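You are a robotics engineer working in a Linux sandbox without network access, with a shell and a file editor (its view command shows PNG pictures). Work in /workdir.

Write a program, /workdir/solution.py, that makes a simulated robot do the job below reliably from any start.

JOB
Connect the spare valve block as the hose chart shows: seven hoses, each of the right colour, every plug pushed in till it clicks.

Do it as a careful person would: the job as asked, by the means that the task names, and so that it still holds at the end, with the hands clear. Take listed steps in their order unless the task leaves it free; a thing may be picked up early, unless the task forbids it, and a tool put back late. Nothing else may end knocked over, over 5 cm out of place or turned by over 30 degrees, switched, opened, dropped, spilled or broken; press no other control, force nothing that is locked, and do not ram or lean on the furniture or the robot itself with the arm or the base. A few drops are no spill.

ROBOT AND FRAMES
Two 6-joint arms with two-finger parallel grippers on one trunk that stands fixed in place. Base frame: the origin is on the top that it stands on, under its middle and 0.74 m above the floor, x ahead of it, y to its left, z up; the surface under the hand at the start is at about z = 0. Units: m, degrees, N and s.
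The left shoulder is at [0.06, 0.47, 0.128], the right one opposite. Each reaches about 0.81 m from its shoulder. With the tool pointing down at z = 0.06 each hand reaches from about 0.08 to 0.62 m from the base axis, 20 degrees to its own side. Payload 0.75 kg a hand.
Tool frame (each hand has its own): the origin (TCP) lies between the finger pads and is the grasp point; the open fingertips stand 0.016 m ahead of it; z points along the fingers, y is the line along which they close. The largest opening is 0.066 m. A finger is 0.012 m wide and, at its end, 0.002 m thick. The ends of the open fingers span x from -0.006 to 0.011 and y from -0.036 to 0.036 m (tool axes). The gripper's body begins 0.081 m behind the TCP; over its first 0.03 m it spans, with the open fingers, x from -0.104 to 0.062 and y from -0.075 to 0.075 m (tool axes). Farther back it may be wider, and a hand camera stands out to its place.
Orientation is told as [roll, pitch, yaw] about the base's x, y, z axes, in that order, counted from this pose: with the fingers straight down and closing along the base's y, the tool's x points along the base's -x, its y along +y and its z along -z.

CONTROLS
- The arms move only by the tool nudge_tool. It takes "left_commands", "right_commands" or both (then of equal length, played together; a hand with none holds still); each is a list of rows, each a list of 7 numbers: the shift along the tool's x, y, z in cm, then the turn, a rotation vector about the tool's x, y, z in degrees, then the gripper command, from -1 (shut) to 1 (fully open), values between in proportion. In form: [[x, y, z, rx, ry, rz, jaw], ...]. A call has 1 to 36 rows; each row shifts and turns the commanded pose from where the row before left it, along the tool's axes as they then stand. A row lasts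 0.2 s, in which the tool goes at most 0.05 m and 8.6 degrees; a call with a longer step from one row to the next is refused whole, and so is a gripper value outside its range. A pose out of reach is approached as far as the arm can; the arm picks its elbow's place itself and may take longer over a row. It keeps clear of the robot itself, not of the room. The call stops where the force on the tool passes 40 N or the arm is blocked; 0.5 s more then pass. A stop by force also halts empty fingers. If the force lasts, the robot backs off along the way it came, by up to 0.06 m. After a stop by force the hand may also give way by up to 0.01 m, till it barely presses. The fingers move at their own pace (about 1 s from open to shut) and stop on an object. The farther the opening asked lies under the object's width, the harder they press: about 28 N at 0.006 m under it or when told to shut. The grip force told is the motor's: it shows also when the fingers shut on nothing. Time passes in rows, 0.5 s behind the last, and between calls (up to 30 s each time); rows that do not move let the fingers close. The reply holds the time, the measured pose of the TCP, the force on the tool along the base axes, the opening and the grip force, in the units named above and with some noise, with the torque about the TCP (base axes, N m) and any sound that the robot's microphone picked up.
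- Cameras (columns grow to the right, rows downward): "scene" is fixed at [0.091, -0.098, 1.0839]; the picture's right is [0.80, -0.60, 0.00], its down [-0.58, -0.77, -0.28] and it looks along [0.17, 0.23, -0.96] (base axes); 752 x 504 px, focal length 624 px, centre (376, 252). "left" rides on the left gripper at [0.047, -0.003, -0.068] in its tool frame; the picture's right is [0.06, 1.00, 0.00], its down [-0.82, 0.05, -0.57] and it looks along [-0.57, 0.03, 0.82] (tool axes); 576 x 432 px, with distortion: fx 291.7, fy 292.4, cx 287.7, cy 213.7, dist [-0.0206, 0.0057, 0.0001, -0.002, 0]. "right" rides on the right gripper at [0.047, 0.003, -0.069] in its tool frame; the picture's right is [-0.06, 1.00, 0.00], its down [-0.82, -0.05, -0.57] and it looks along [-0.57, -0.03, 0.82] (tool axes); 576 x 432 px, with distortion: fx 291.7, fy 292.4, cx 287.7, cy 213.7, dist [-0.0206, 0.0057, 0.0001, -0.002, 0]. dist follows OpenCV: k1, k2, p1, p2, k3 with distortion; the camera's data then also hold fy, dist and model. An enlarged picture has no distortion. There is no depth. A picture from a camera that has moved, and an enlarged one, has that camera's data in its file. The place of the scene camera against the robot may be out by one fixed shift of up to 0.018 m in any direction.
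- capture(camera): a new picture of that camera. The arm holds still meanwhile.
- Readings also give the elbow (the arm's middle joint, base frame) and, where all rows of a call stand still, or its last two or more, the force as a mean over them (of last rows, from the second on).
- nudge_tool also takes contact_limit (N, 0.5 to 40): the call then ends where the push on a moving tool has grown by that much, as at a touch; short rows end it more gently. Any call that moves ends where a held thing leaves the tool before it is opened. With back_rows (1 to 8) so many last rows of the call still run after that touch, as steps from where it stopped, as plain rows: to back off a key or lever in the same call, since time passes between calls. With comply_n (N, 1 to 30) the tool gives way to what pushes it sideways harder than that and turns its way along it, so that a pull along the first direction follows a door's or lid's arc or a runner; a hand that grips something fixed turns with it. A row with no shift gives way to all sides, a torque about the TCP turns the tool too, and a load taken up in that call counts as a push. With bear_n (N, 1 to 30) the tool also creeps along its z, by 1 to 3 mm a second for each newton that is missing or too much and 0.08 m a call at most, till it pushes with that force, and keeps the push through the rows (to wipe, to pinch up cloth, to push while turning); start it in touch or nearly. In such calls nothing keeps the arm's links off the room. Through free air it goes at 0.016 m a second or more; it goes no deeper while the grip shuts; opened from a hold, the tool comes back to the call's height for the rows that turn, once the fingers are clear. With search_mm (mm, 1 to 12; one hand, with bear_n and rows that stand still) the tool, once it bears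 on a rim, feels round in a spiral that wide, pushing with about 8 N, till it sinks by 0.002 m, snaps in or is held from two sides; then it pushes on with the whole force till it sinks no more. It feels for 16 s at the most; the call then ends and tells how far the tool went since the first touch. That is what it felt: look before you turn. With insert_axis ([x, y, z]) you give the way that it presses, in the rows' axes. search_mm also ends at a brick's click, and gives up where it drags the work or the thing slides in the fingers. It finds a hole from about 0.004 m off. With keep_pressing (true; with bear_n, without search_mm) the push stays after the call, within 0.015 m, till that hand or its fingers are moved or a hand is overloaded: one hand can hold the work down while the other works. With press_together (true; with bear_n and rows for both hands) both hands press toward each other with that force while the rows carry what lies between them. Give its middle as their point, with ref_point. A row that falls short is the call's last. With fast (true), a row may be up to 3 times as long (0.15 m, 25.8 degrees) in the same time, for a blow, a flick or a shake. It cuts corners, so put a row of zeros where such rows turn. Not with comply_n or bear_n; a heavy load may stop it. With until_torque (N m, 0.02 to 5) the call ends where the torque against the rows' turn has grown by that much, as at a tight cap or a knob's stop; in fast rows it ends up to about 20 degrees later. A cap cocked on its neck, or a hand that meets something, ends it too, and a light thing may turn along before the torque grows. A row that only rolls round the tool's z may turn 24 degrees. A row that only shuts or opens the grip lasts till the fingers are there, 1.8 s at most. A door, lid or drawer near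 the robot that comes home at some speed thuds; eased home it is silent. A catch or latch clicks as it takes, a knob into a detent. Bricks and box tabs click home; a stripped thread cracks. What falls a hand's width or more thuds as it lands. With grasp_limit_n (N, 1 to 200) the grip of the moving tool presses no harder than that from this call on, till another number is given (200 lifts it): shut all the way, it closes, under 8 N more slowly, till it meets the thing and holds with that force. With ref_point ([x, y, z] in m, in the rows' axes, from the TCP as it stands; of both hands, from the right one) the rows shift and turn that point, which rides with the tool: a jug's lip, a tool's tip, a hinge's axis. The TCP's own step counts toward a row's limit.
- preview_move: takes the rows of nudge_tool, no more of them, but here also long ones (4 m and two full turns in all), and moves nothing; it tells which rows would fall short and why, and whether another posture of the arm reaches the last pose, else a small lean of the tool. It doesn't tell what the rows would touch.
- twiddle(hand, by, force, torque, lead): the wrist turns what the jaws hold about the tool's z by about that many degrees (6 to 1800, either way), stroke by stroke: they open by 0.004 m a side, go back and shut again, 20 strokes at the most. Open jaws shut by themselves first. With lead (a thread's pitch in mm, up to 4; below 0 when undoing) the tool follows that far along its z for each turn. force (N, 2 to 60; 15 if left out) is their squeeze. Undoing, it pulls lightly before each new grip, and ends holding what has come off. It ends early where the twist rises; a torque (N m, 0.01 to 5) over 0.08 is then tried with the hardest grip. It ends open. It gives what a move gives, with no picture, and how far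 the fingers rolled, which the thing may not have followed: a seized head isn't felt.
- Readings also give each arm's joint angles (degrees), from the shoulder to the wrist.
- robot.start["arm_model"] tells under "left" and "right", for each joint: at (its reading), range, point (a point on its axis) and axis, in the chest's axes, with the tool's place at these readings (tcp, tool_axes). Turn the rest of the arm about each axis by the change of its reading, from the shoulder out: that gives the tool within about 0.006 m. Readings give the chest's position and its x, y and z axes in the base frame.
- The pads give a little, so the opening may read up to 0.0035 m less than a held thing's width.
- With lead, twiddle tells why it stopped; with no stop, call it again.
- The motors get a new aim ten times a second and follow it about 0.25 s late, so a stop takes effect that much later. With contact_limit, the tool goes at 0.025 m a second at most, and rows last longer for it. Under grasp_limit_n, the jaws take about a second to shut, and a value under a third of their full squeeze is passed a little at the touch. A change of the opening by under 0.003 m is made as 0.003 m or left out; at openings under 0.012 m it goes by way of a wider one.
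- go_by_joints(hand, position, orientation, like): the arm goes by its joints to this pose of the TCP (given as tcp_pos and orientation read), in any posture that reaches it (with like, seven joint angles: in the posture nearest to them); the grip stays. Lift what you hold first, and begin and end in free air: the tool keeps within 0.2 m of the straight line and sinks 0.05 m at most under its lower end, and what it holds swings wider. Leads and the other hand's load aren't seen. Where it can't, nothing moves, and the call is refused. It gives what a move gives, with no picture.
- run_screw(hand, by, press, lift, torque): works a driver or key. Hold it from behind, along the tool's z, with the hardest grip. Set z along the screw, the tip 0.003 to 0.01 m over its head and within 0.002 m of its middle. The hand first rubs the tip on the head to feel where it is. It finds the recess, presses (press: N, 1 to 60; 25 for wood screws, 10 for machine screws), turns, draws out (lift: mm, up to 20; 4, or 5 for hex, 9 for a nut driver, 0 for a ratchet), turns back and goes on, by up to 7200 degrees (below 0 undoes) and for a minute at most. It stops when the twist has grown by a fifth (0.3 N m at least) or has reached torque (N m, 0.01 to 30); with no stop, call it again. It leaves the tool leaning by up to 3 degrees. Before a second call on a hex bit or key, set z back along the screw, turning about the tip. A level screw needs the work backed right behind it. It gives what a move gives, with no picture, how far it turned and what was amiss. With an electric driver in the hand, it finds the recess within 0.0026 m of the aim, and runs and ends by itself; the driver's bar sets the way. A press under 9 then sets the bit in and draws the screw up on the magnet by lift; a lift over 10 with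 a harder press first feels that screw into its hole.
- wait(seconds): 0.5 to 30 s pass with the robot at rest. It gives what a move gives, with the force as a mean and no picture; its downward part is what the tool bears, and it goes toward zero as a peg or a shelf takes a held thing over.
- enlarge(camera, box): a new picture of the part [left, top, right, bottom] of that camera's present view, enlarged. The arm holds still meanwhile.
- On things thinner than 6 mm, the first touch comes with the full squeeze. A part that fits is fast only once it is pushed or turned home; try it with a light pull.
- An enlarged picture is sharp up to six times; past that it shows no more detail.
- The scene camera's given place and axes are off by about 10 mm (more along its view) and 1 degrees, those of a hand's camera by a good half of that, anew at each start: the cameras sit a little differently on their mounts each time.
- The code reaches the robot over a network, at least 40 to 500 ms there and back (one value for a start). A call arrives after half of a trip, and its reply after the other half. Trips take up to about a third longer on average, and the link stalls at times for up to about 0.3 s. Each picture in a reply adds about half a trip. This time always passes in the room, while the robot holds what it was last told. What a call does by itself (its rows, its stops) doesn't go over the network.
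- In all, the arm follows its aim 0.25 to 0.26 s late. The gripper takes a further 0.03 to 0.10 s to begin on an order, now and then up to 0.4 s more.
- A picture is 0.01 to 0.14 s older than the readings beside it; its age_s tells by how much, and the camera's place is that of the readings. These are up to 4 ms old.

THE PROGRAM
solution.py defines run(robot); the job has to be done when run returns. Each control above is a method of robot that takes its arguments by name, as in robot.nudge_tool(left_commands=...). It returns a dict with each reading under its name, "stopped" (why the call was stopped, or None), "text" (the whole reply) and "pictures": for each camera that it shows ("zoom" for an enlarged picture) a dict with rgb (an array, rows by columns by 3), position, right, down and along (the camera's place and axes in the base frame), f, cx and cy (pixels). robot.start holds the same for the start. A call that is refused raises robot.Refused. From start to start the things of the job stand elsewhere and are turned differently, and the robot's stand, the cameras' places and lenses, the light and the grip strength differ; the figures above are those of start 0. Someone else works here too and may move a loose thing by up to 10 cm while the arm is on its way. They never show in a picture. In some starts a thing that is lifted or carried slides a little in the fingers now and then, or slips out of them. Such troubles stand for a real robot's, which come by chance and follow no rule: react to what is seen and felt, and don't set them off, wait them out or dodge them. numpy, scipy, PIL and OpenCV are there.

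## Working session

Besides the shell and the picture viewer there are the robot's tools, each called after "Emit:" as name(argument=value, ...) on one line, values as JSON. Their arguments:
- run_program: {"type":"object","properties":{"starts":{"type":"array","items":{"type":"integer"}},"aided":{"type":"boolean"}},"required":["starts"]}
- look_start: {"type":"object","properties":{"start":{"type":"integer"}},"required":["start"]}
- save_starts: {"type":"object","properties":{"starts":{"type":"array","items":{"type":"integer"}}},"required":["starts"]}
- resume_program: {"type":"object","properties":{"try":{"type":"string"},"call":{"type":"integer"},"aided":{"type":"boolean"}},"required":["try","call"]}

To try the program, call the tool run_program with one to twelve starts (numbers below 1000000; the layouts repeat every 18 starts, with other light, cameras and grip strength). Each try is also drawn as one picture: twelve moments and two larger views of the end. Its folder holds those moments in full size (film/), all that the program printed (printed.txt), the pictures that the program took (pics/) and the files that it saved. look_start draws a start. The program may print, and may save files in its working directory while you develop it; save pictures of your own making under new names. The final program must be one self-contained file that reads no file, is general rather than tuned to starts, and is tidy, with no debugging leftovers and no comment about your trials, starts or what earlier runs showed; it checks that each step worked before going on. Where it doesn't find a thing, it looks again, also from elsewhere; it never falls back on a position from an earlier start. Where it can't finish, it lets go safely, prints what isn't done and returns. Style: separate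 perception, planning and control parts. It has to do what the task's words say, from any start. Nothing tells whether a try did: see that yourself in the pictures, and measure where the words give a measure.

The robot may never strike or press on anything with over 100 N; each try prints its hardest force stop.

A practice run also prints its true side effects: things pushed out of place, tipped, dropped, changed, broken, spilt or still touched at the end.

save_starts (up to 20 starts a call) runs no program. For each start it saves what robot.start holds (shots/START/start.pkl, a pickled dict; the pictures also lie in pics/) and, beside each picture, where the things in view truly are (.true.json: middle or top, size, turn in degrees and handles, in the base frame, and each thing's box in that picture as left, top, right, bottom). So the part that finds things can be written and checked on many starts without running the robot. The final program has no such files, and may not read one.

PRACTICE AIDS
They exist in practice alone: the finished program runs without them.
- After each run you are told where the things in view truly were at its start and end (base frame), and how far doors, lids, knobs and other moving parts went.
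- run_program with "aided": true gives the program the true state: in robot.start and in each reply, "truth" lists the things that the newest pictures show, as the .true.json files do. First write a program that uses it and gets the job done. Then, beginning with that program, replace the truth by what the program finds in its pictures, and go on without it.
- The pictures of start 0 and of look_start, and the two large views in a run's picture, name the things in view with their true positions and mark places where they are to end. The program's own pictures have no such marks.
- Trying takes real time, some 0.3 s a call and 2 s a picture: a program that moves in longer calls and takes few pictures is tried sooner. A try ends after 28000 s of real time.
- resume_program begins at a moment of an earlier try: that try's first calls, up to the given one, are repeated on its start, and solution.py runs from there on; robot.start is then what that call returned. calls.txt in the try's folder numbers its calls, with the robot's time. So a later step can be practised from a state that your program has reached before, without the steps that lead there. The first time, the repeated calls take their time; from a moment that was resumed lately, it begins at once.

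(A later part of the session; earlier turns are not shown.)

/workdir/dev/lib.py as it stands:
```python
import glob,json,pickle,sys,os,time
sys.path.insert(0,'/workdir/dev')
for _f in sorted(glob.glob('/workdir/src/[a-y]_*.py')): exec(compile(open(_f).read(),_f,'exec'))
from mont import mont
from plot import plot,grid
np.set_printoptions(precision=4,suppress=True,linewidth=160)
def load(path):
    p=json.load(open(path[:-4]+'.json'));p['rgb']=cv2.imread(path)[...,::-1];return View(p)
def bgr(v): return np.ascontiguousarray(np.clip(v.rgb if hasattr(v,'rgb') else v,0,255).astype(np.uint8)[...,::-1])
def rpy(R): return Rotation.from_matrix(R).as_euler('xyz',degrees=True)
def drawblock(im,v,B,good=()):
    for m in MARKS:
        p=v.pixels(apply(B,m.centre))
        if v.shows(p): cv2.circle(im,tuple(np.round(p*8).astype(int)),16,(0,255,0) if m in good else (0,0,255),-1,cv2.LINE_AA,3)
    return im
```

Emit:
run_program(starts=[106,107,108,109,110,111,112,113,114,115,116,117])

```text
start 106: the program ran to its end; ended at 1269 s after 875 calls; force stops 15, the hardest at 40 N; side effects: none; picture: runs/058_start106/film.png
truly, at the start (base frame, m): blue air hose middle [0.288, 0.302, 0.004]; hose plug middle [0.148, 0.318, 0.007], turned -96.0 degrees; hose plug middle [0.428, 0.286, 0.007], turned -97.0 degrees; blue air hose middle [0.335, 0.182, 0.008]; hose plug middle [0.195, 0.196, 0.007], turned -97.0 degrees; hose plug middle [0.476, 0.174, 0.008], turned -91.0 degrees; blue air hose middle [0.416, 0.182, 0.006]; hose plug middle [0.291, 0.118, 0.008], turned -63.0 degrees; hose plug middle [0.542, 0.246, 0.007], turned -63.0 degrees; blue air hose middle [0.39, 0.151, 0.004]; hose plug middle [0.25, 0.133, 0.007], turned -83.0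 degrees; hose plug middle [0.529, 0.171, 0.007], turned -82.0 degrees; black air hose middle [0.376, -0.182, 0.004]; hose plug middle [0.236, -0.172, 0.007], turned -95.0 degrees; hose plug middle [0.517, -0.194, 0.007], turned -95.0 degrees; black air hose middle [0.407, -0.234, 0.004]
truly, at the end (base frame, m): blue air hose middle [0.356, 0.042, 0.066]; hose plug middle [0.399, 0.087, 0.034], turned 90.0 degrees; hose plug middle [0.454, 0.019, 0.1], turned -90.0 degrees; blue air hose middle [0.354, 0.066, 0.071]; hose plug middle [0.399, 0.053, 0.034], turned 90.0 degrees; hose plug middle [0.454, 0.087, 0.1], turned 99.0 degrees; blue air hose middle [0.355, -0.01, 0.07]; hose plug middle [0.399, 0.019, 0.034], turned 89.0 degrees; hose plug middle [0.454, -0.015, 0.1], turned -89.0 degrees; blue air hose middle [0.356, 0.015, 0.07]; hose plug middle [0.399, -0.015, 0.034], turned 89.0 degrees; hose plug middle [0.454, 0.053, 0.1], turned -89.0 degrees; black air hose middle [0.355, -0.085, 0.071]; hose plug middle [0.399, -0.049, 0.034], turned 91.0 degrees; hose plug middle [0.454, -0.117, 0.1], turned -89.0 degrees; black air hose middle [0.355, -0.055, 0.074]
Done: 1-C blue, 2-A blue, 3-D blue, 4-B blue, 5-G black, 6-E black, 7-F red.

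start 107: the program ran to its end; ended at 1378 s after 871 calls; force stops 14, the hardest at 40 N; side effects: none; picture: runs/058_start107/film.png
truly, at the start (base frame, m): blue air hose middle [0.499, 0.307, 0.004]; hose plug middle [0.358, 0.299, 0.007], turned -86.0 degrees; hose plug middle [0.64, 0.316, 0.007], turned -87.0 degrees; blue air hose middle [0.408, 0.267, 0.004]; hose plug middle [0.267, 0.264, 0.007], turned -89.0 degrees; hose plug middle [0.549, 0.271, 0.007], turned -89.0 degrees; blue air hose middle [0.478, 0.216, 0.004]; hose plug middle [0.34, 0.187, 0.007], turned -78.0 degrees; hose plug middle [0.616, 0.245, 0.007], turned -78.0 degrees; blue air hose middle [0.396, 0.132, 0.004]; hose plug middle [0.256, 0.115, 0.007], turned -83.0 degrees; hose plug middle [0.536, 0.149, 0.007], turned -83.0 degrees; black air hose middle [0.349, -0.197, 0.004]; hose plug middle [0.209, -0.209, 0.007], turned -85.0 degrees; hose plug middle [0.49, -0.185, 0.007], turned -85.0 degrees; black air hose middle [0.488, -0.241, 0.004]
truly, at the end (base frame, m): blue air hose middle [0.356, 0.042, 0.067]; hose plug middle [0.399, 0.087, 0.034], turned 90.0 degrees; hose plug middle [0.454, 0.019, 0.1], turned -90.0 degrees; blue air hose middle [0.355, 0.064, 0.071]; hose plug middle [0.399, 0.053, 0.034], turned 89.0 degrees; hose plug middle [0.454, 0.087, 0.1], turned -90.0 degrees; blue air hose middle [0.355, -0.009, 0.071]; hose plug middle [0.399, 0.019, 0.034], turned 90.0 degrees; hose plug middle [0.454, -0.015, 0.1], turned -89.0 degrees; blue air hose middle [0.356, 0.017, 0.07]; hose plug middle [0.399, -0.015, 0.034], turned 89.0 degrees; hose plug middle [0.454, 0.053, 0.1], turned -90.0 degrees; black air hose middle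 [0.355, -0.085, 0.07]; hose plug middle [0.399, -0.049, 0.034], turned 91.0 degrees; hose plug middle [0.454, -0.117, 0.1], turned -88.0 degrees; black air hose middle [0.355, -0.055, 0.075]
Done: 1-C blue, 2-A blue, 3-D blue, 4-B blue, 5-G black, 6-E black, 7-F red.

start 108: the program ran to its end; ended at 1257 s after 890 calls; force stops 12, the hardest at 40 N; side effects: none; picture: runs/058_start108/film.png
truly, at the start (base frame, m): blue air hose middle [0.329, 0.375, 0.004]; hose plug middle [0.466, 0.341, 0.007], turned -104.0 degrees; blue air hose middle [0.306, 0.305, 0.004]; hose plug middle [0.445, 0.282, 0.007], turned -100.0 degrees; blue air hose middle [0.351, 0.256, 0.004]; hose plug middle [0.21, 0.269, 0.007], turned -95.0 degrees; hose plug middle [0.491, 0.244, 0.007], turned -95.0 degrees; blue air hose middle [0.341, 0.187, 0.004]; hose plug middle [0.201, 0.173, 0.007], turned -84.0 degrees; hose plug middle [0.482, 0.201, 0.007], turned -84.0 degrees; black air hose middle [0.479, -0.163, 0.004]; hose plug middle [0.341, -0.134, 0.007], turned -103.0 degrees; hose plug middle [0.618, -0.183, 0.007], turned -95.0 degrees; black air hose middle [0.431, -0.104, 0.004]; hose plug middle [0.291, -0.096, 0.007], turned -98.0 degrees; hose plug middle [0.57, -0.087, 0.007], turned -74.0 degrees
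truly, at the end (base frame, m): blue air hose middle [0.356, 0.093, 0.068]; hose plug middle [0.399, 0.137, 0.034], turned 90.0 degrees; hose plug middle [0.454, 0.069, 0.1], turned -90.0 degrees; blue air hose middle [0.355, 0.114, 0.073]; hose plug middle [0.454, 0.137, 0.1], turned -90.0 degrees; blue air hose middle [0.355, 0.042, 0.073]; hose plug middle [0.399, 0.069, 0.034], turned 89.0 degrees; hose plug middle [0.454, 0.035, 0.1], turned -89.0 degrees; blue air hose middle [0.355, 0.069, 0.071]; hose plug middle [0.399, 0.035, 0.034], turned 89.0 degrees; hose plug middle [0.454, 0.103, 0.1], turned -89.0 degrees; black air hose middle [0.357, -0.005, 0.069]; hose plug middle [0.399, -0.033, 0.034], turned 92.0 degrees; hose plug middle [0.454, 0.001, 0.1], turned -90.0 degrees; black air hose middle [0.358, -0.025, 0.074]; hose plug middle [0.399, 0.001, 0.034], turned 91.0 degrees
port G: the plug's outline was not found at the port
Done: 1-C blue, 2-A blue, 3-D blue, 4-B blue, 5-G black, 6-E black, 7-F red.

start 109: the program ran to its end; ended at 1097 s after 870 calls; force stops 14, the hardest at 40 N; side effects: none; picture: runs/058_start109/film.png
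truly, at the start (base frame, m): blue air hose middle [0.358, 0.296, 0.008]; hose plug middle [0.248, 0.383, 0.007], turned -127.0 degrees; hose plug middle [0.46, 0.199, 0.007], turned -140.0 degrees; blue air hose middle [0.438, 0.303, 0.004]; hose plug middle [0.297, 0.306, 0.007], turned -90.0 degrees; hose plug middle [0.579, 0.297, 0.007], turned -93.0 degrees; blue air hose middle [0.37, 0.237, 0.004]; hose plug middle [0.23, 0.255, 0.007], turned -97.0 degrees; hose plug middle [0.51, 0.219, 0.007], turned -97.0 degrees; blue air hose middle [0.373, 0.151, 0.004]; hose plug middle [0.232, 0.146, 0.007], turned -88.0 degrees; hose plug middle [0.514, 0.156, 0.007], turned -88.0 degrees; black air hose middle [0.378, -0.197, 0.004]; hose plug middle [0.24, -0.219, 0.007], turned -77.0 degrees; hose plug middle [0.519, -0.195, 0.007], turned -94.0 degrees; black air hose middle [0.292, -0.179, 0.006]
truly, at the end (base frame, m): blue air hose middle [0.354, 0.066, 0.072]; hose plug middle [0.399, 0.053, 0.034], turned 87.0 degrees; hose plug middle [0.454, 0.087, 0.1], turned -91.0 degrees; blue air hose middle [0.356, 0.042, 0.066]; hose plug middle [0.399, 0.087, 0.034], turned 90.0 degrees; hose plug middle [0.453, 0.019, 0.1], turned -88.0 degrees; blue air hose middle [0.355, -0.009, 0.072]; hose plug middle [0.399, 0.019, 0.034], turned 89.0 degrees; hose plug middle [0.454, -0.015, 0.1], turned -89.0 degrees; blue air hose middle [0.355, 0.018, 0.07]; hose plug middle [0.399, -0.015, 0.034], turned 89.0 degrees; hose plug middle [0.454, 0.053, 0.1], turned -90.0 degrees; black air hose middle [0.356, -0.053, 0.069]; hose plug middle [0.399, -0.083, 0.034], turned 91.0 degrees; hose plug middle [0.454, -0.049, 0.1], turned -92.0 degrees; black air hose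 middle [0.356, -0.081, 0.071]
Done: 1-C blue, 2-A blue, 3-D blue, 4-B blue, 5-G black, 6-E black, 7-F red.

start 110: the program ran to its end; ended at 1253 s after 943 calls; force stops 13, the hardest at 40 N; side effects: none; picture: runs/058_start110/film.png
truly, at the start (base frame, m): blue air hose middle [0.363, 0.319, 0.004]; hose plug middle [0.223, 0.303, 0.007], turned -84.0 degrees; hose plug middle [0.504, 0.335, 0.007], turned -84.0 degrees; blue air hose middle [0.328, 0.25, 0.004]; hose plug middle [0.188, 0.233, 0.007], turned -83.0 degrees; hose plug middle [0.468, 0.266, 0.007], turned -83.0 degrees; blue air hose middle [0.324, 0.203, 0.004]; hose plug middle [0.184, 0.191, 0.007], turned -85.0 degrees; hose plug middle [0.464, 0.217, 0.007], turned -83.0 degrees; blue air hose middle [0.401, 0.191, 0.004]; hose plug middle [0.263, 0.159, 0.007], turned -77.0 degrees; hose plug middle [0.538, 0.223, 0.007], turned -76.0 degrees; black air hose middle [0.401, -0.188, 0.004]; hose plug middle [0.26, -0.19, 0.007], turned -89.0 degrees; hose plug middle [0.542, -0.188, 0.007], turned -89.0 degrees; black air hose middle [0.369, -0.232, 0.007]
truly, at the end (base frame, m): blue air hose middle [0.356, 0.042, 0.067]; hose plug middle [0.399, 0.087, 0.034], turned 90.0 degrees; hose plug middle [0.454, 0.019, 0.1], turned -89.0 degrees; blue air hose middle [0.355, 0.066, 0.071]; hose plug middle [0.399, 0.053, 0.034], turned 89.0 degrees; hose plug middle [0.454, 0.087, 0.1], turned -90.0 degrees; blue air hose middle [0.355, -0.009, 0.072]; hose plug middle [0.399, 0.019, 0.034], turned 89.0 degrees; hose plug middle [0.454, -0.015, 0.1], turned -89.0 degrees; blue air hose middle [0.355, 0.017, 0.071]; hose plug middle [0.399, -0.015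, 0.034], turned 89.0 degrees; hose plug middle [0.454, 0.053, 0.1], turned -89.0 degrees; black air hose middle [0.355, -0.055, 0.073]; hose plug middle [0.399, -0.083, 0.034], turned 90.0 degrees; hose plug middle [0.454, -0.049, 0.1], turned -90.0 degrees; black air hose middle [0.355, -0.084, 0.071]
port A: stopped in row 5 (left hand): the held thing left the tool; the commanded pose is now the measured one
Done: 1-C blue, 2-A blue, 3-D blue, 4-B blue, 5-G black, 6-E black, 7-F red.

start 111: the program ran to its end; ended at 1397 s after 903 calls; force stops 14, the hardest at 40 N; side effects: none; picture: runs/058_start111/film.png
truly, at the start (base frame, m): blue air hose middle [0.432, 0.31, 0.004]; hose plug middle [0.292, 0.294, 0.007], turned -84.0 degrees; hose plug middle [0.572, 0.326, 0.007], turned -84.0 degrees; blue air hose middle [0.321, 0.257, 0.007]; hose plug middle [0.188, 0.302, 0.007], turned -106.0 degrees; hose plug middle [0.45, 0.2, 0.008], turned -118.0 degrees; blue air hose middle [0.449, 0.248, 0.004]; hose plug middle [0.31, 0.224, 0.007], turned -79.0 degrees; hose plug middle [0.588, 0.266, 0.007], turned -84.0 degrees; blue air hose middle [0.395, 0.155, 0.004]; hose plug middle [0.254, 0.149, 0.007], turned -87.0 degrees; hose plug middle [0.536, 0.162, 0.007], turned -87.0 degrees; black air hose middle [0.371, -0.182, 0.004]; hose plug middle [0.23, -0.187, 0.007], turned -88.0 degrees; hose plug middle [0.512, -0.179, 0.007], turned -88.0 degrees; black air hose middle [0.407, -0.234, 0.004]
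truly, at the end (base frame, m): blue air hose middle [0.356, 0.042, 0.068]; hose plug middle [0.399, 0.087, 0.034], turned 90.0 degrees; hose plug middle [0.454, 0.019, 0.1], turned -89.0 degrees; blue air hose middle [0.354, 0.073, 0.075]; hose plug middle [0.399, 0.053, 0.034], turned -90.0 degrees; hose plug middle [0.454, 0.087, 0.1], turned 94.0 degrees; blue air hose middle [0.355, -0.008, 0.074]; hose plug middle [0.399, 0.019, 0.034], turned 90.0 degrees; hose plug middle [0.454, -0.015, 0.1], turned -90.0 degrees; blue air hose middle [0.355, 0.017, 0.071]; hose plug middle [0.399, -0.014, 0.034], turned 89.0 degrees; hose plug middle [0.454, 0.053, 0.1], turned -89.0 degrees; hose plug middle [0.399, -0.049, 0.034], turned 92.0 degrees; hose plug middle [0.454, -0.117, 0.1], turned -90.0 degrees; black air hose middle [0.356, -0.051, 0.07]; hose plug middle [0.453, -0.048, 0.1], turned -92.0 degrees
Done: 1-C blue, 2-A blue, 3-D blue, 4-B blue, 5-G black, 6-E black, 7-F red.

start 112: the program ran to its end; ended at 1181 s after 955 calls; force stops 20, the hardest at 40 N; side effects: none; picture: runs/058_start112/film.png
truly, at the start (base frame, m): blue air hose middle [0.355, 0.279, 0.004]; hose plug middle [0.214, 0.282, 0.007], turned -92.0 degrees; hose plug middle [0.496, 0.275, 0.007], turned -93.0 degrees; blue air hose middle [0.397, 0.224, 0.006]; hose plug middle [0.337, 0.096, 0.007], turned -25.0 degrees; hose plug middle [0.447, 0.356, 0.007], turned -17.0 degrees; blue air hose middle [0.422, 0.101, 0.004]; hose plug middle [0.288, 0.058, 0.007], turned -75.0 degrees; hose plug middle [0.552, 0.156, 0.007], turned -64.0 degrees; blue air hose middle [0.429, 0.153, 0.009]; hose plug middle [0.325, 0.248, 0.007], turned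 47.0 degrees; hose plug middle [0.533, 0.058, 0.007], turned 48.0 degrees; black air hose middle [0.337, -0.215, 0.005]; hose plug middle [0.197, -0.236, 0.007], turned -82.0 degrees; hose plug middle [0.476, -0.196, 0.014], turned -83.0 degrees; black air hose middle [0.401, -0.267, 0.004]
truly, at the end (base frame, m): blue air hose middle [0.356, -0.008, 0.068]; hose plug middle [0.399, 0.037, 0.034], turned 90.0 degrees; hose plug middle [0.454, -0.031, 0.1], turned -89.0 degrees; blue air hose middle [0.356, -0.033, 0.072]; hose plug middle [0.399, -0.065, 0.034], turned 90.0 degrees; hose plug middle [0.454, 0.003, 0.1], turned 90.0 degrees; blue air hose middle [0.355, -0.059, 0.074]; hose plug middle [0.399, -0.031, 0.034], turned 89.0 degrees; hose plug middle [0.454, -0.065, 0.1], turned -88.0 degrees; blue air hose middle [0.355, 0.02, 0.075]; hose plug middle [0.399, 0.003, 0.034], turned -91.0 degrees; hose plug middle [0.454, 0.037, 0.1], turned 90.0 degrees; black air hose middle [0.355, -0.133, 0.069]; hose plug middle [0.399, -0.099, 0.034], turned 91.0 degrees; hose plug middle [0.454, -0.167, 0.1], turned -91.0 degrees; black air hose middle [0.356, -0.103, 0.069]
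Done: 1-C blue, 2-A blue, 3-D blue, 4-B blue, 5-G black, 6-E black, 7-F red.

start 113: the program ran to its end; ended at 1101 s after 846 calls; force stops 6, the hardest at 40 N; side effects: none; picture: runs/058_start113/film.png
truly, at the start (base frame, m): blue air hose middle [0.281, 0.275, 0.004]; hose plug middle [0.147, 0.23, 0.007], turned -71.0 degrees; hose plug middle [0.415, 0.319, 0.007], turned -72.0 degrees; blue air hose middle [0.419, 0.229, 0.004]; hose plug middle [0.278, 0.23, 0.007], turned -90.0 degrees; hose plug middle [0.56, 0.228, 0.007], turned -91.0 degrees; blue air hose middle [0.283, 0.152, 0.007]; hose plug middle [0.165, 0.075, 0.007], turned -55.0 degrees; hose plug middle [0.407, 0.219, 0.007], turned -65.0 degrees; blue air hose middle [0.354, 0.174, 0.004]; hose plug middle [0.216, 0.201, 0.007], turned -105.0 degrees; hose plug middle [0.495, 0.165, 0.007], turned -89.0 degrees; black air hose middle [0.418, -0.23, 0.004]; hose plug middle [0.277, -0.218, 0.007], turned -94.0 degrees; hose plug middle [0.557, -0.25, 0.007], turned -99.0 degrees; black air hose middle [0.254, -0.243, 0.01]
truly, at the end (base frame, m): blue air hose middle [0.306, 0.043, 0.066]; blue air hose middle [0.305, 0.064, 0.071]; hose plug middle [0.404, 0.087, 0.1], turned -90.0 degrees; blue air hose middle [0.305, 0.017, 0.07]; blue air hose middle [0.305, -0.01, 0.07]; hose plug middle [0.349, 0.019, 0.034], turned 89.0 degrees; black air hose middle [0.304, -0.055, 0.073]; hose plug middle [0.349, -0.083, 0.034], turned 90.0 degrees; black air hose middle [0.306, -0.082, 0.071]; hose plug middle [0.349, -0.049, 0.034], turned 91.0 degrees; red air hose middle [0.304, -0.091, 0.067]; hose plug middle [0.349, -0.117, 0.034], turned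 90.0 degrees; cable grommet middle [0.189, -0.46, 0.027], turned -90.0 degrees; rail thumb nut middle [0.236, -0.435, 0.027], turned -90.0 degrees; rail thumb nut middle [0.236, -0.385, 0.027], turned -90.0 degrees; cable grommet middle [0.189, -0.36, 0.027], turned -90.0 degrees
Done: 1-C blue, 2-A blue, 3-D blue, 4-B blue, 5-G black, 6-E black, 7-F red.

start 114: the program ran to its end; ended at 1277 s after 987 calls; force stops 13, the hardest at 40 N; side effects: none; picture: runs/058_start114/film.png
truly, at the start (base frame, m): blue air hose middle [0.322, 0.28, 0.004]; hose plug middle [0.186, 0.242, 0.007], turned -74.0 degrees; hose plug middle [0.458, 0.318, 0.007], turned -74.0 degrees; blue air hose middle [0.295, 0.184, 0.004]; hose plug middle [0.154, 0.181, 0.007], turned -89.0 degrees; hose plug middle [0.436, 0.188, 0.007], turned -88.0 degrees; blue air hose middle [0.354, 0.169, 0.004]; hose plug middle [0.214, 0.157, 0.007], turned -82.0 degrees; hose plug middle [0.495, 0.172, 0.007], turned -90.0 degrees; blue air hose middle [0.31, 0.105, 0.004]; hose plug middle [0.17, 0.093, 0.007], turned -85.0 degrees; hose plug middle [0.451, 0.116, 0.007], turned -85.0 degrees; black air hose middle [0.379, -0.212, 0.007]; hose plug middle [0.243, -0.248, 0.007], turned -75.0 degrees; black air hose middle [0.432, -0.299, 0.004]; hose plug middle [0.301, -0.349, 0.007], turned -65.0 degrees
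truly, at the end (base frame, m): blue air hose middle [0.306, -0.008, 0.066]; hose plug middle [0.348, 0.037, 0.034], turned 90.0 degrees; hose plug middle [0.404, -0.031, 0.1], turned -89.0 degrees; blue air hose middle [0.305, -0.059, 0.071]; hose plug middle [0.349, -0.031, 0.034], turned 90.0 degrees; hose plug middle [0.404, -0.065, 0.1], turned -89.0 degrees; blue air hose middle [0.305, 0.015, 0.07]; hose plug middle [0.349, 0.004, 0.034], turned 89.0 degrees; hose plug middle [0.404, 0.037, 0.1], turned -91.0 degrees; blue air hose middle [0.306, -0.034, 0.069]; hose plug middle [0.349, -0.065, 0.034], turned 89.0 degrees; hose plug middle [0.404, 0.003, 0.1], turned -90.0 degrees; black air hose middle [0.305, -0.134, 0.071]; hose plug middle [0.349, -0.099, 0.034], turned 92.0 degrees; hose plug middle [0.404, -0.167, 0.1], turned -90.0 degrees; black air hose middle [0.305, -0.105, 0.074]
Done: 1-C blue, 2-A blue, 3-D blue, 4-B blue, 5-G black, 6-E black, 7-F red.

start 115: the program ran to its end; ended at 1389 s after 936 calls; force stops 12, the hardest at 40 N; side effects: none; picture: runs/058_start115/film.png
truly, at the start (base frame, m): blue air hose middle [0.36, 0.415, 0.004]; hose plug middle [0.219, 0.4, 0.007], turned -84.0 degrees; hose plug middle [0.5, 0.43, 0.007], turned -84.0 degrees; blue air hose middle [0.52, 0.395, 0.004]; hose plug middle [0.383, 0.361, 0.007], turned -76.0 degrees; hose plug middle [0.657, 0.43, 0.007], turned -76.0 degrees; blue air hose middle [0.397, 0.325, 0.004]; hose plug middle [0.257, 0.343, 0.007], turned -97.0 degrees; hose plug middle [0.537, 0.306, 0.007], turned -98.0 degrees; blue air hose middle [0.352, 0.236, 0.004]; hose plug middle [0.213, 0.21, 0.007], turned -79.0 degrees; hose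 plug middle [0.49, 0.263, 0.007], turned -79.0 degrees; black air hose middle [0.339, -0.083, 0.004]; hose plug middle [0.199, -0.069, 0.007], turned -96.0 degrees; hose plug middle [0.479, -0.098, 0.007], turned -96.0 degrees; black air hose middle [0.406, -0.122, 0.004]
truly, at the end (base frame, m): blue air hose middle [0.355, 0.165, 0.072]; hose plug middle [0.399, 0.153, 0.034], turned 89.0 degrees; hose plug middle [0.454, 0.187, 0.101], turned -90.0 degrees; blue air hose middle [0.356, 0.142, 0.067]; hose plug middle [0.399, 0.187, 0.034], turned 90.0 degrees; hose plug middle [0.454, 0.119, 0.1], turned -89.0 degrees; blue air hose middle [0.355, 0.091, 0.071]; hose plug middle [0.399, 0.119, 0.034], turned 90.0 degrees; hose plug middle [0.453, 0.085, 0.1], turned -90.0 degrees; blue air hose middle [0.355, 0.118, 0.071]; hose plug middle [0.399, 0.085, 0.034], turned 89.0 degrees; hose plug middle [0.454, 0.153, 0.1], turned -89.0 degrees; black air hose middle [0.355, 0.018, 0.071]; hose plug middle [0.399, 0.051, 0.034], turned 92.0 degrees; hose plug middle [0.454, -0.017, 0.1], turned -90.0 degrees; black air hose middle [0.354, 0.046, 0.073]
port 1: stopped in row 6 (left hand): the held thing left the tool; the commanded pose is now the measured one
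port 7: stopped in row 4 (right hand): the held thing left the tool; the commanded pose is now the measured one
Done: 1-C blue, 2-A blue, 3-D blue, 4-B blue, 5-G black, 6-E black, 7-F red.

start 116: the program ran to its end; ended at 1136 s after 904 calls; force stops 14, the hardest at 40 N; side effects: none; picture: runs/058_start116/film.png
truly, at the start (base frame, m): blue air hose middle [0.453, 0.32, 0.004]; hose plug middle [0.313, 0.309, 0.007], turned -85.0 degrees; hose plug middle [0.594, 0.331, 0.007], turned -85.0 degrees; blue air hose middle [0.444, 0.271, 0.004]; hose plug middle [0.305, 0.25, 0.007], turned -81.0 degrees; hose plug middle [0.584, 0.293, 0.007], turned -81.0 degrees; blue air hose middle [0.409, 0.199, 0.004]; hose plug middle [0.268, 0.193, 0.007], turned -88.0 degrees; hose plug middle [0.55, 0.204, 0.007], turned -88.0 degrees; blue air hose middle [0.393, 0.145, 0.004]; hose plug middle [0.252, 0.146, 0.007], turned -90.0 degrees; hose plug middle [0.534, 0.144, 0.007], turned -91.0 degrees; black air hose middle [0.462, -0.162, 0.042]; hose plug middle [0.341, -0.104, 0.025], turned 92.0 degrees; hose plug middle [0.587, -0.215, 0.009], turned 44.0 degrees; black air hose middle [0.37, -0.197, 0.006]
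truly, at the end (base frame, m): blue air hose middle [0.356, 0.042, 0.067]; hose plug middle [0.399, 0.087, 0.034], turned 90.0 degrees; hose plug middle [0.453, 0.019, 0.1], turned -88.0 degrees; blue air hose middle [0.355, 0.064, 0.072]; hose plug middle [0.399, 0.053, 0.034], turned 89.0 degrees; hose plug middle [0.454, 0.087, 0.1], turned -90.0 degrees; blue air hose middle [0.355, -0.009, 0.071]; hose plug middle [0.399, 0.019, 0.034], turned 90.0 degrees; hose plug middle [0.453, -0.015, 0.1], turned -89.0 degrees; blue air hose middle [0.355, 0.017, 0.07]; hose plug middle [0.399, -0.014, 0.034], turned 89.0 degrees; hose plug middle [0.454, 0.053, 0.1], turned -89.0 degrees; black air hose middle [0.355, -0.054, 0.076]; hose plug middle [0.399, -0.083, 0.034], turned -90.0 degrees; hose plug middle [0.453, -0.049, 0.1], turned 83.0 degrees; black air hose middle [0.355, -0.088, 0.072]
Done: 1-C blue, 2-A blue, 3-D blue, 4-B blue, 5-G black, 6-E black, 7-F red.

start 117: the program ran to its end; ended at 1211 s after 887 calls; force stops 12, the hardest at 40 N; side effects: none; picture: runs/058_start117/film.png
truly, at the start (base frame, m): blue air hose middle [0.507, 0.316, 0.004]; hose plug middle [0.372, 0.356, 0.007], turned -107.0 degrees; hose plug middle [0.642, 0.275, 0.007], turned -107.0 degrees; blue air hose middle [0.409, 0.248, 0.004]; hose plug middle [0.268, 0.243, 0.007], turned -88.0 degrees; hose plug middle [0.55, 0.252, 0.007], turned -88.0 degrees; blue air hose middle [0.503, 0.174, 0.004]; hose plug middle [0.364, 0.155, 0.007], turned -85.0 degrees; hose plug middle [0.641, 0.204, 0.007], turned -75.0 degrees; blue air hose middle [0.404, 0.129, 0.004]; hose plug middle [0.265, 0.109, 0.007], turned -84.0 degrees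; hose plug middle [0.542, 0.159, 0.007], turned -76.0 degrees; black air hose middle [0.382, -0.16, 0.004]; hose plug middle [0.243, -0.14, 0.007], turned -98.0 degrees; hose plug middle [0.522, -0.18, 0.007], turned -98.0 degrees; black air hose middle [0.405, -0.221, 0.004]
truly, at the end (base frame, m): blue air hose middle [0.354, 0.067, 0.072]; hose plug middle [0.454, 0.087, 0.1], turned -87.0 degrees; blue air hose middle [0.355, -0.008, 0.073]; blue air hose middle [0.356, 0.016, 0.071]; hose plug middle [0.399, -0.015, 0.034], turned 89.0 degrees; hose plug middle [0.454, 0.053, 0.1], turned -89.0 degrees; black air hose middle [0.355, -0.084, 0.071]; hose plug middle [0.399, -0.049, 0.034], turned 91.0 degrees; hose plug middle [0.454, -0.117, 0.1], turned -91.0 degrees; black air hose middle [0.355, -0.054, 0.073]; hose plug middle [0.399, -0.083, 0.034], turned 90.0 degrees; red air hose middle [0.356, -0.088, 0.07]; hose plug middle [0.399, -0.117, 0.034], turned 90.0 degrees; hose plug middle [0.454, -0.083, 0.1], turned -91.0 degrees; cable grommet middle [0.239, -0.46, 0.027], turned -90.0 degrees; cable grommet middle [0.239, -0.36, 0.027], turned -90.0 degrees
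Done: 1-C blue, 2-A blue, 3-D blue, 4-B blue, 5-G black, 6-E black, 7-F red.
```

```bash
cd /workdir; cat dev/seatcheck.py; echo ------; cat dev/endcheck.py; ls runs/058_start108 runs/058_start108/film; cat runs/058_start108/printed.txt | head -20
```

```text
from lib import *
from data import tile
ims=[]
for run in sys.argv[1:]:
    fs=sorted(glob.glob(f'/workdir/runs/{run}/pics/*.png'),key=lambda f:int(os.path.basename(f).split('_')[0]))
    last=[f for f,g in zip(fs,fs[1:]+['end']) if 'zoom' in f and 'zoom' not in g]
    prev=lambda f:[g for g in fs[:fs.index(f)] if 'zoom' not in g][-1]
    last=[f for f in last if 'right' in prev(f) and len([g for g in fs[fs.index(prev(f)):fs.index(f)+1] if 'zoom' in g])>=5]
    print(run,len(last),end='; ')
    for f in last[-6:]:
        im=cv2.imread(f);h,w=im.shape[:2];im=im[:,(w-h*2//3)//2:(w+h*2//3)//2][h//8:-h//8]
        im=cv2.resize(im,(130,146),interpolation=cv2.INTER_AREA);cv2.putText(im,run[-3:].lstrip('t'),(2,14),0,0.5,(0,255,0),1);ims.append(im)
tile(ims,12)
------
from lib import *
ims=[]
for run in sys.argv[1:]:
    fs=sorted(glob.glob(f'/workdir/runs/{run}/pics/*_left.png'),key=lambda f:int(os.path.basename(f).split('_')[0]))
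    best=None
    for f in fs[-9:]:
        im=cv2.imread(f).astype(int);red=(im[...,2]>1.9*im[...,1]+10)&(im[...,2]>70)
        red[:,:250]=0;red[:100]=0;red[300:]=0
        if best is None or red.sum()>best[0]: best=(red.sum(),f,np.median(np.argwhere(red),0) if red.any() else (200,400))
    im=cv2.imread(best[1]);r,c=map(int,best[2]);c=min(max(c-60,0),576-190);r=min(max(r-100,0),432-160)
    im=cv2.resize(im[r:r+160,c:c+190],None,fx=2,fy=2,interpolation=cv2.INTER_CUBIC);cv2.putText(im,run[-3:].lstrip('t'),(4,20),0,0.7,(0,255,0),2);ims.append(im)
from data import tile
tile(ims,4)
runs/058_start108:
calls.txt
film
film.png
pics
printed.txt
solution.py

runs/058_start108/film:
00_0s.png
01_36s.png
02_92s.png
03_130s.png
04_191s.png
05_276s.png
06_435s.png
07_604s.png
08_744s.png
09_878s.png
10_1087s.png
11_1257s.png
port G: the plug's outline was not found at the port
Done: 1-C blue, 2-A blue, 3-D blue, 4-B blue, 5-G black, 6-E black, 7-F red.
```

View /workdir/runs/058_start108/film.png

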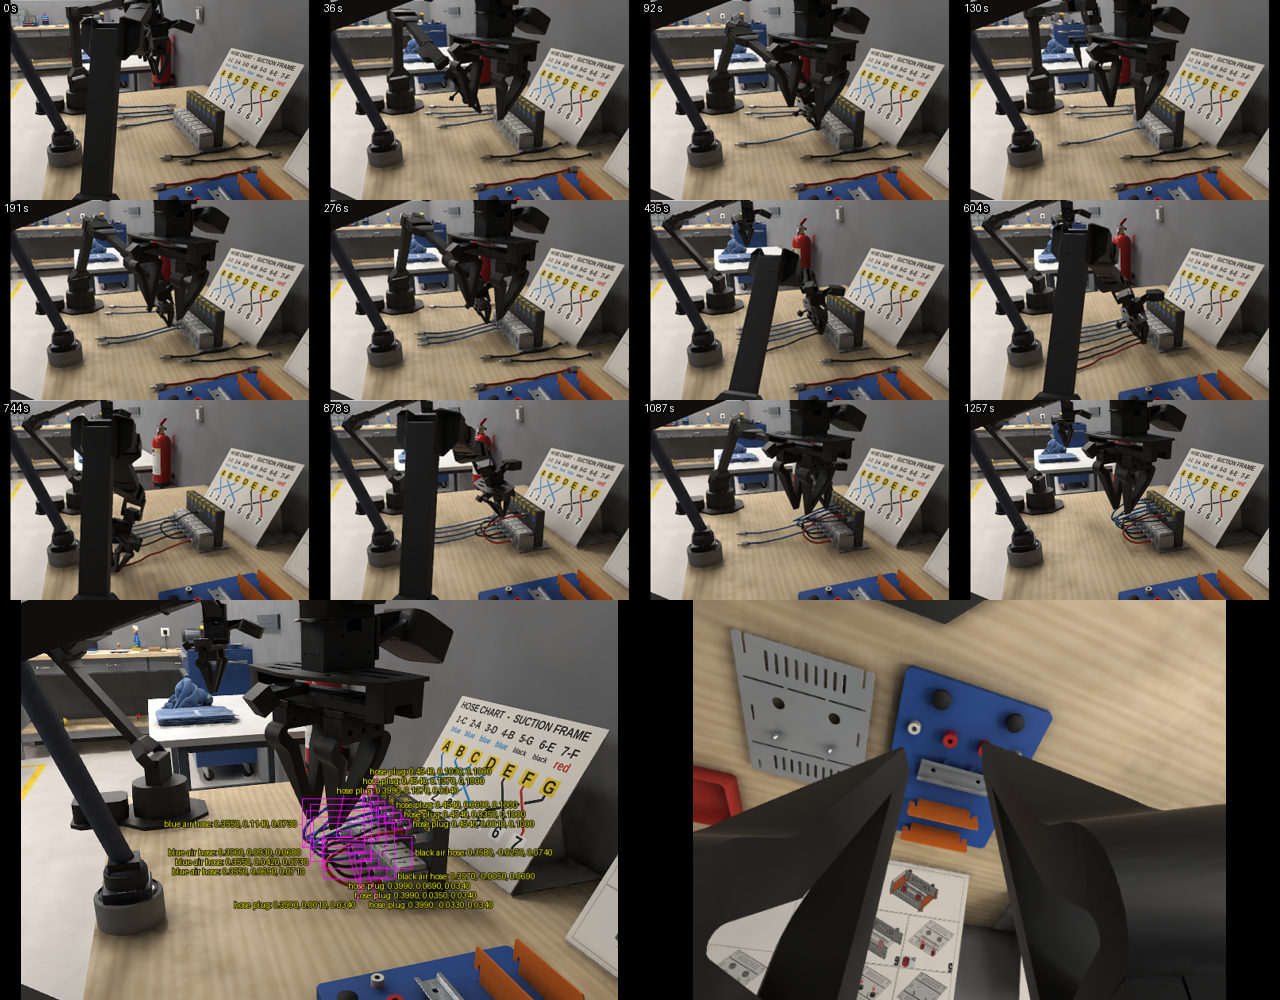

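```bash
cd /workdir/dev; python seatcheck.py $(for i in $(seq 106 117); do echo 058_start$i; done); cp ../v/a.png ../v/seat58.png; echo; python endcheck.py $(for i in $(seq 106 117); do echo 058_start$i; done); cp ../v/a.png ../v/end58.png; cd ..; for i in $(seq 106 117); do echo -n "$i: clicks "; grep -ci click runs/058_start$i/calls.txt; done; head -5 runs/058_start108/calls.txt | cut -c1-300; cat dev/clicks.py | head -30
```

```text
058_start106 6; 058_start107 6; 058_start108 6; 058_start109 6; 058_start110 6; 058_start111 6; 058_start112 6; 058_start113 6; 058_start114 6; 058_start115 6; 058_start116 6; 058_start117 6; 
106: clicks 0
107: clicks 0
108: clicks 0
109: clicks 0
110: clicks 0
111: clicks 0
112: clicks 0
113: clicks 0
114: clicks 0
115: clicks 0
116: clicks 0
117: clicks 0
1 2.5 s nudge_tool
2 5.2 s nudge_tool
3 5.4 s capture
4 8.1 s nudge_tool
5 8.3 s capture
import sys,glob,pickle,re
from data import *
for r in sys.argv[1:]:
  for d in sorted(glob.glob(f'/workdir/runs/{r}*')):
    n=max(int(f.split('_')[-1][:-4]) for f in glob.glob(d+'/ck_*'));job=offline(d.split('/')[-1],n)
    print(d.split('_')[-1],[h.clicks for h in job.hands],end='; ')
```

View /workdir/v/seat58.png

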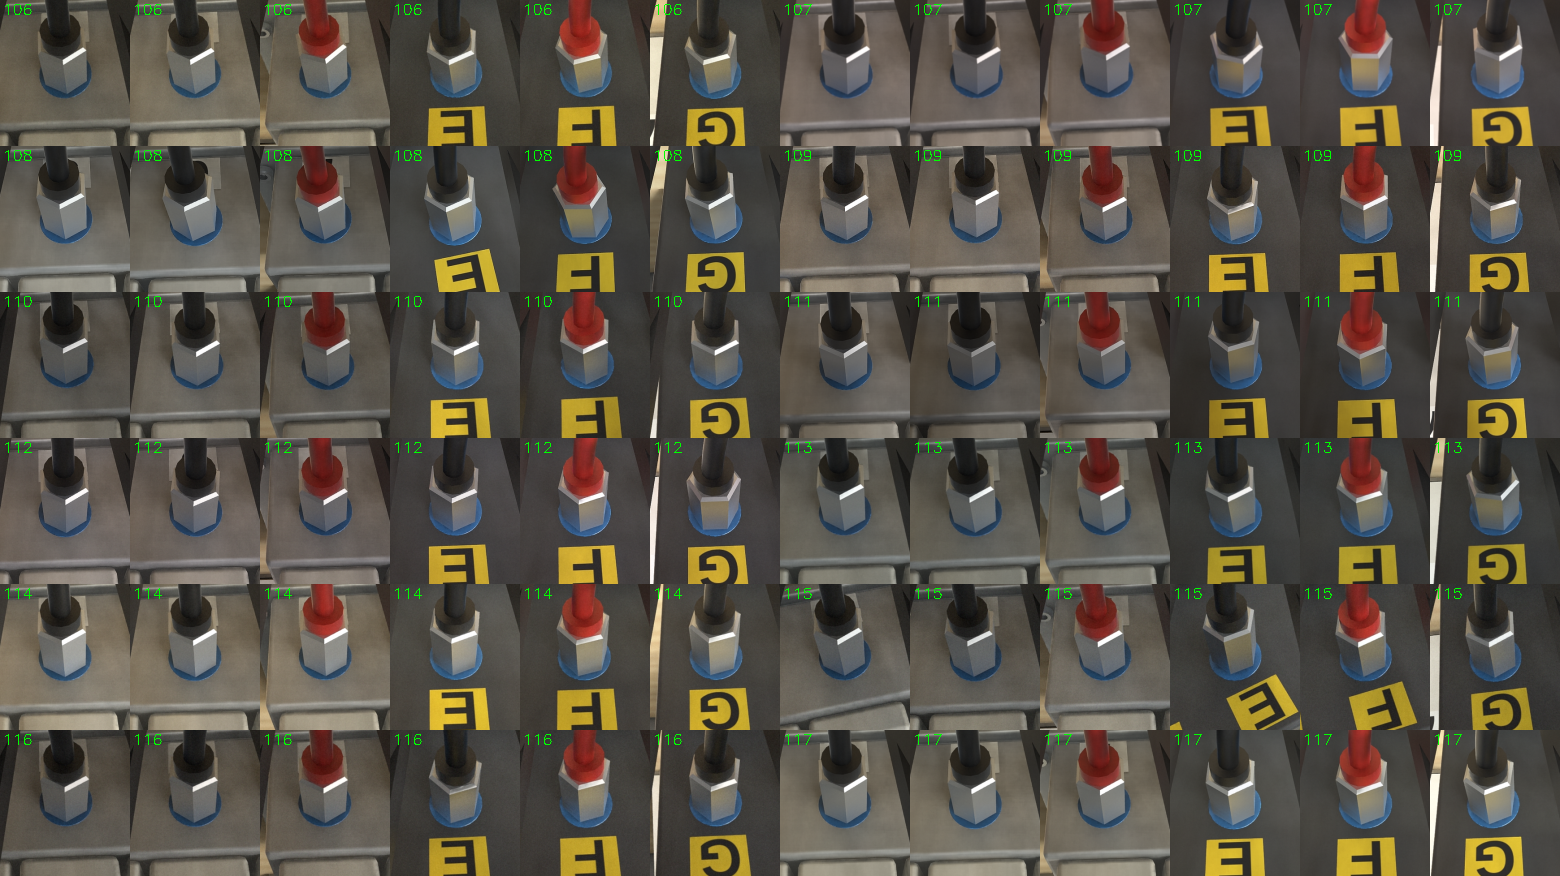

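View /workdir/v/end58.png

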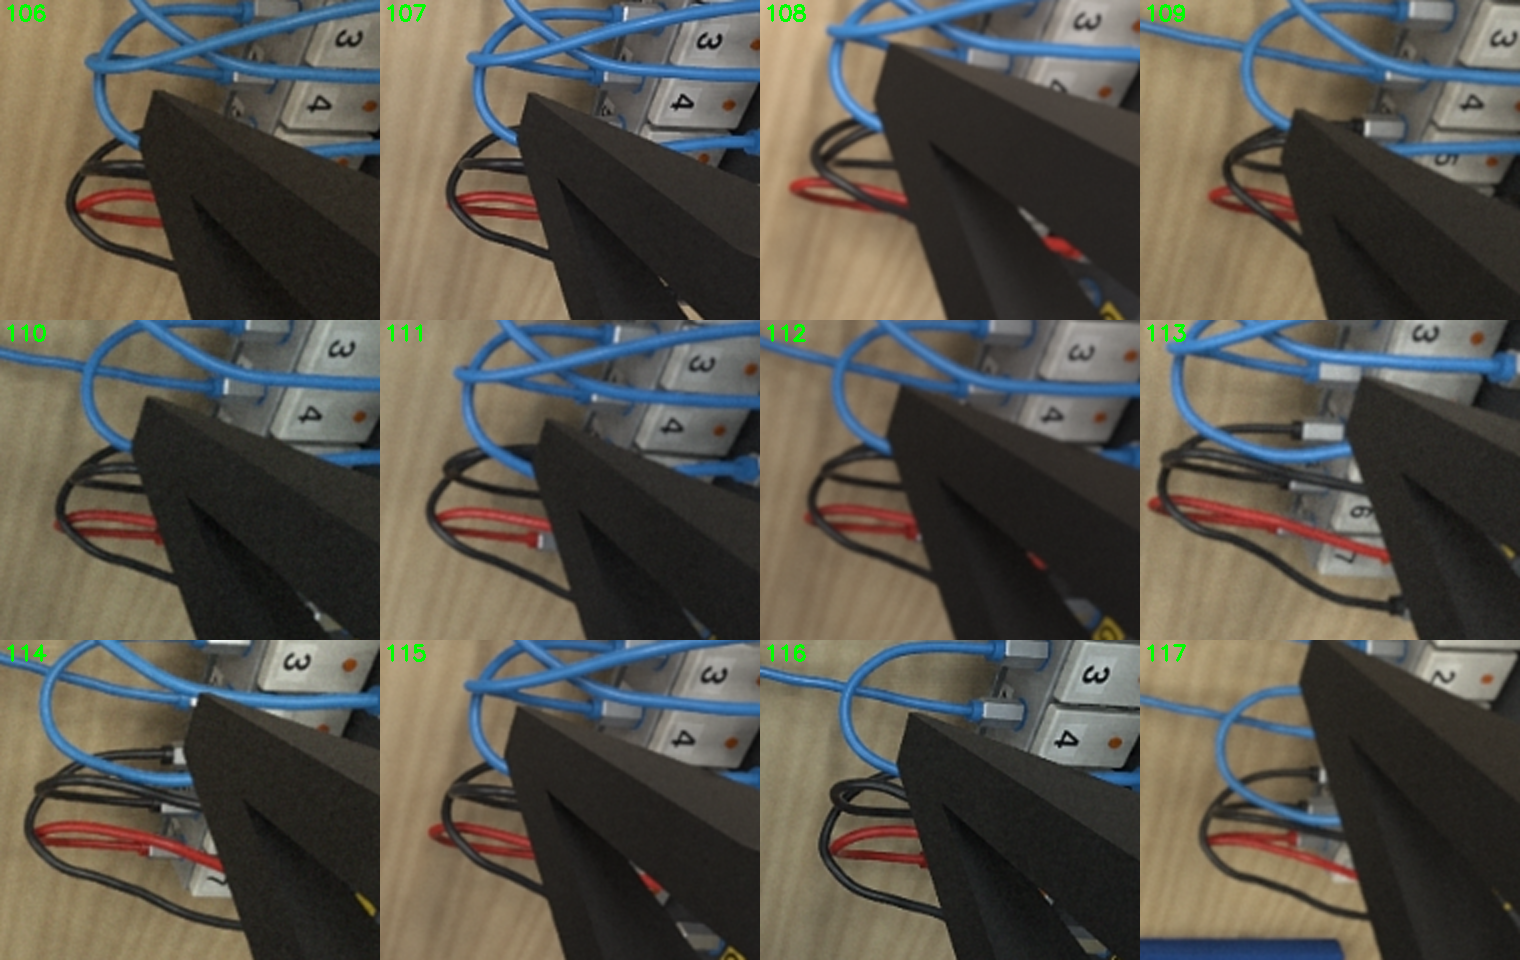

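```bash
cd /workdir/dev; sed -e "s/'right' in prev/'left' in prev/; s/last\[-6:\]/last[-8:]/; s/(130,146)/(98,110)/; s/tile(ims,12)/tile(ims,16)/" seatcheck.py > seatcheck_left.py; python seatcheck_left.py $(for i in $(seq 106 117); do echo 058_start$i; done); cp ../v/a.png ../v/seat58l.png; cd ..; echo; md5sum solution.py runs/058_start106/solution.py; grep -nE "open\(|pickle|np\.load|imread|imwrite|truth|import " solution.py; awk 'length>120' solution.py | wc -l; grep -nE "#.*(start [0-9]|trial|run [0-9]|debug)" solution.py | head
```

```text
058_start106 8; 058_start107 8; 058_start108 8; 058_start109 8; 058_start110 8; 058_start111 8; 058_start112 8; 058_start113 8; 058_start114 8; 058_start115 8; 058_start116 8; 058_start117 8; 
c26b4a8fb960b9c245f2a4512aa46e83  solution.py
c26b4a8fb960b9c245f2a4512aa46e83  runs/058_start106/solution.py
8:import itertools
10:import cv2
11:import numpy as np
12:from scipy.optimize import least_squares, linear_sum_assignment, milp
13:from scipy.spatial.transform import Rotation
0
```

View /workdir/v/seat58l.png

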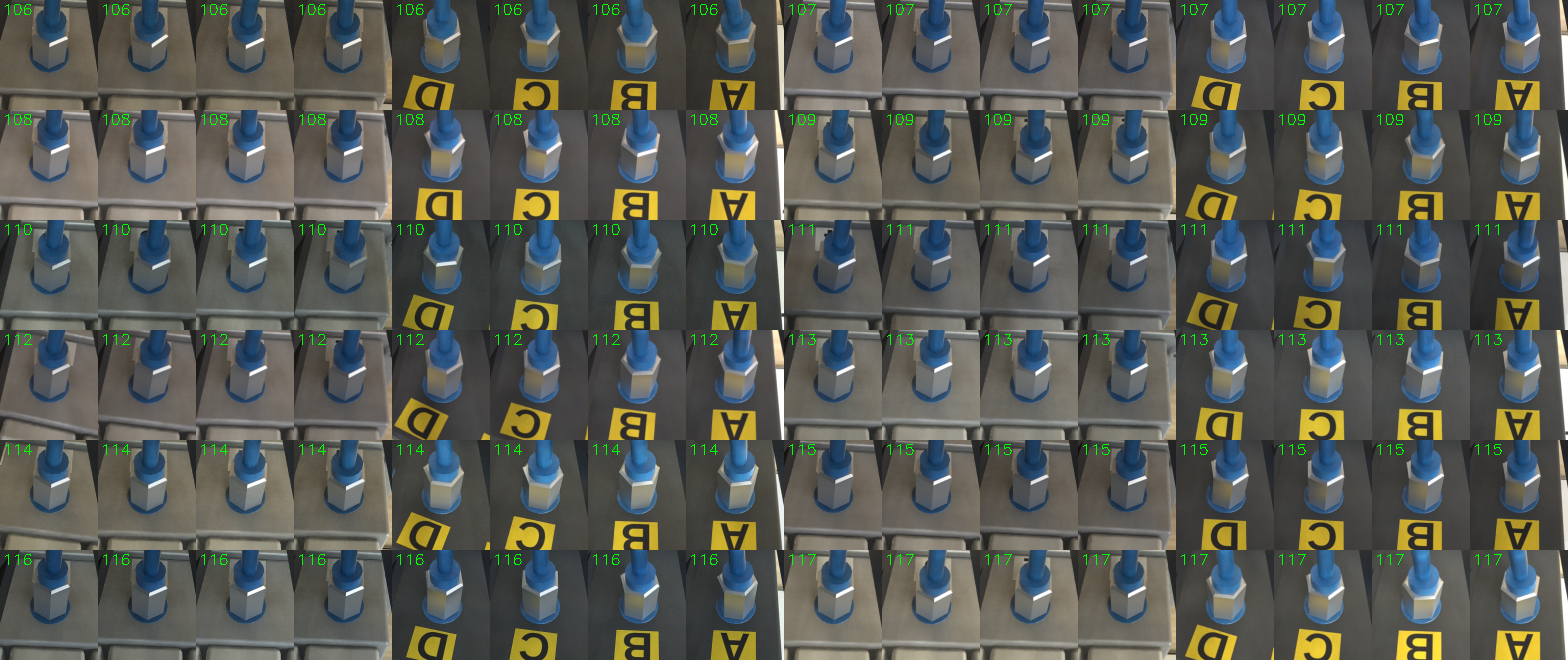

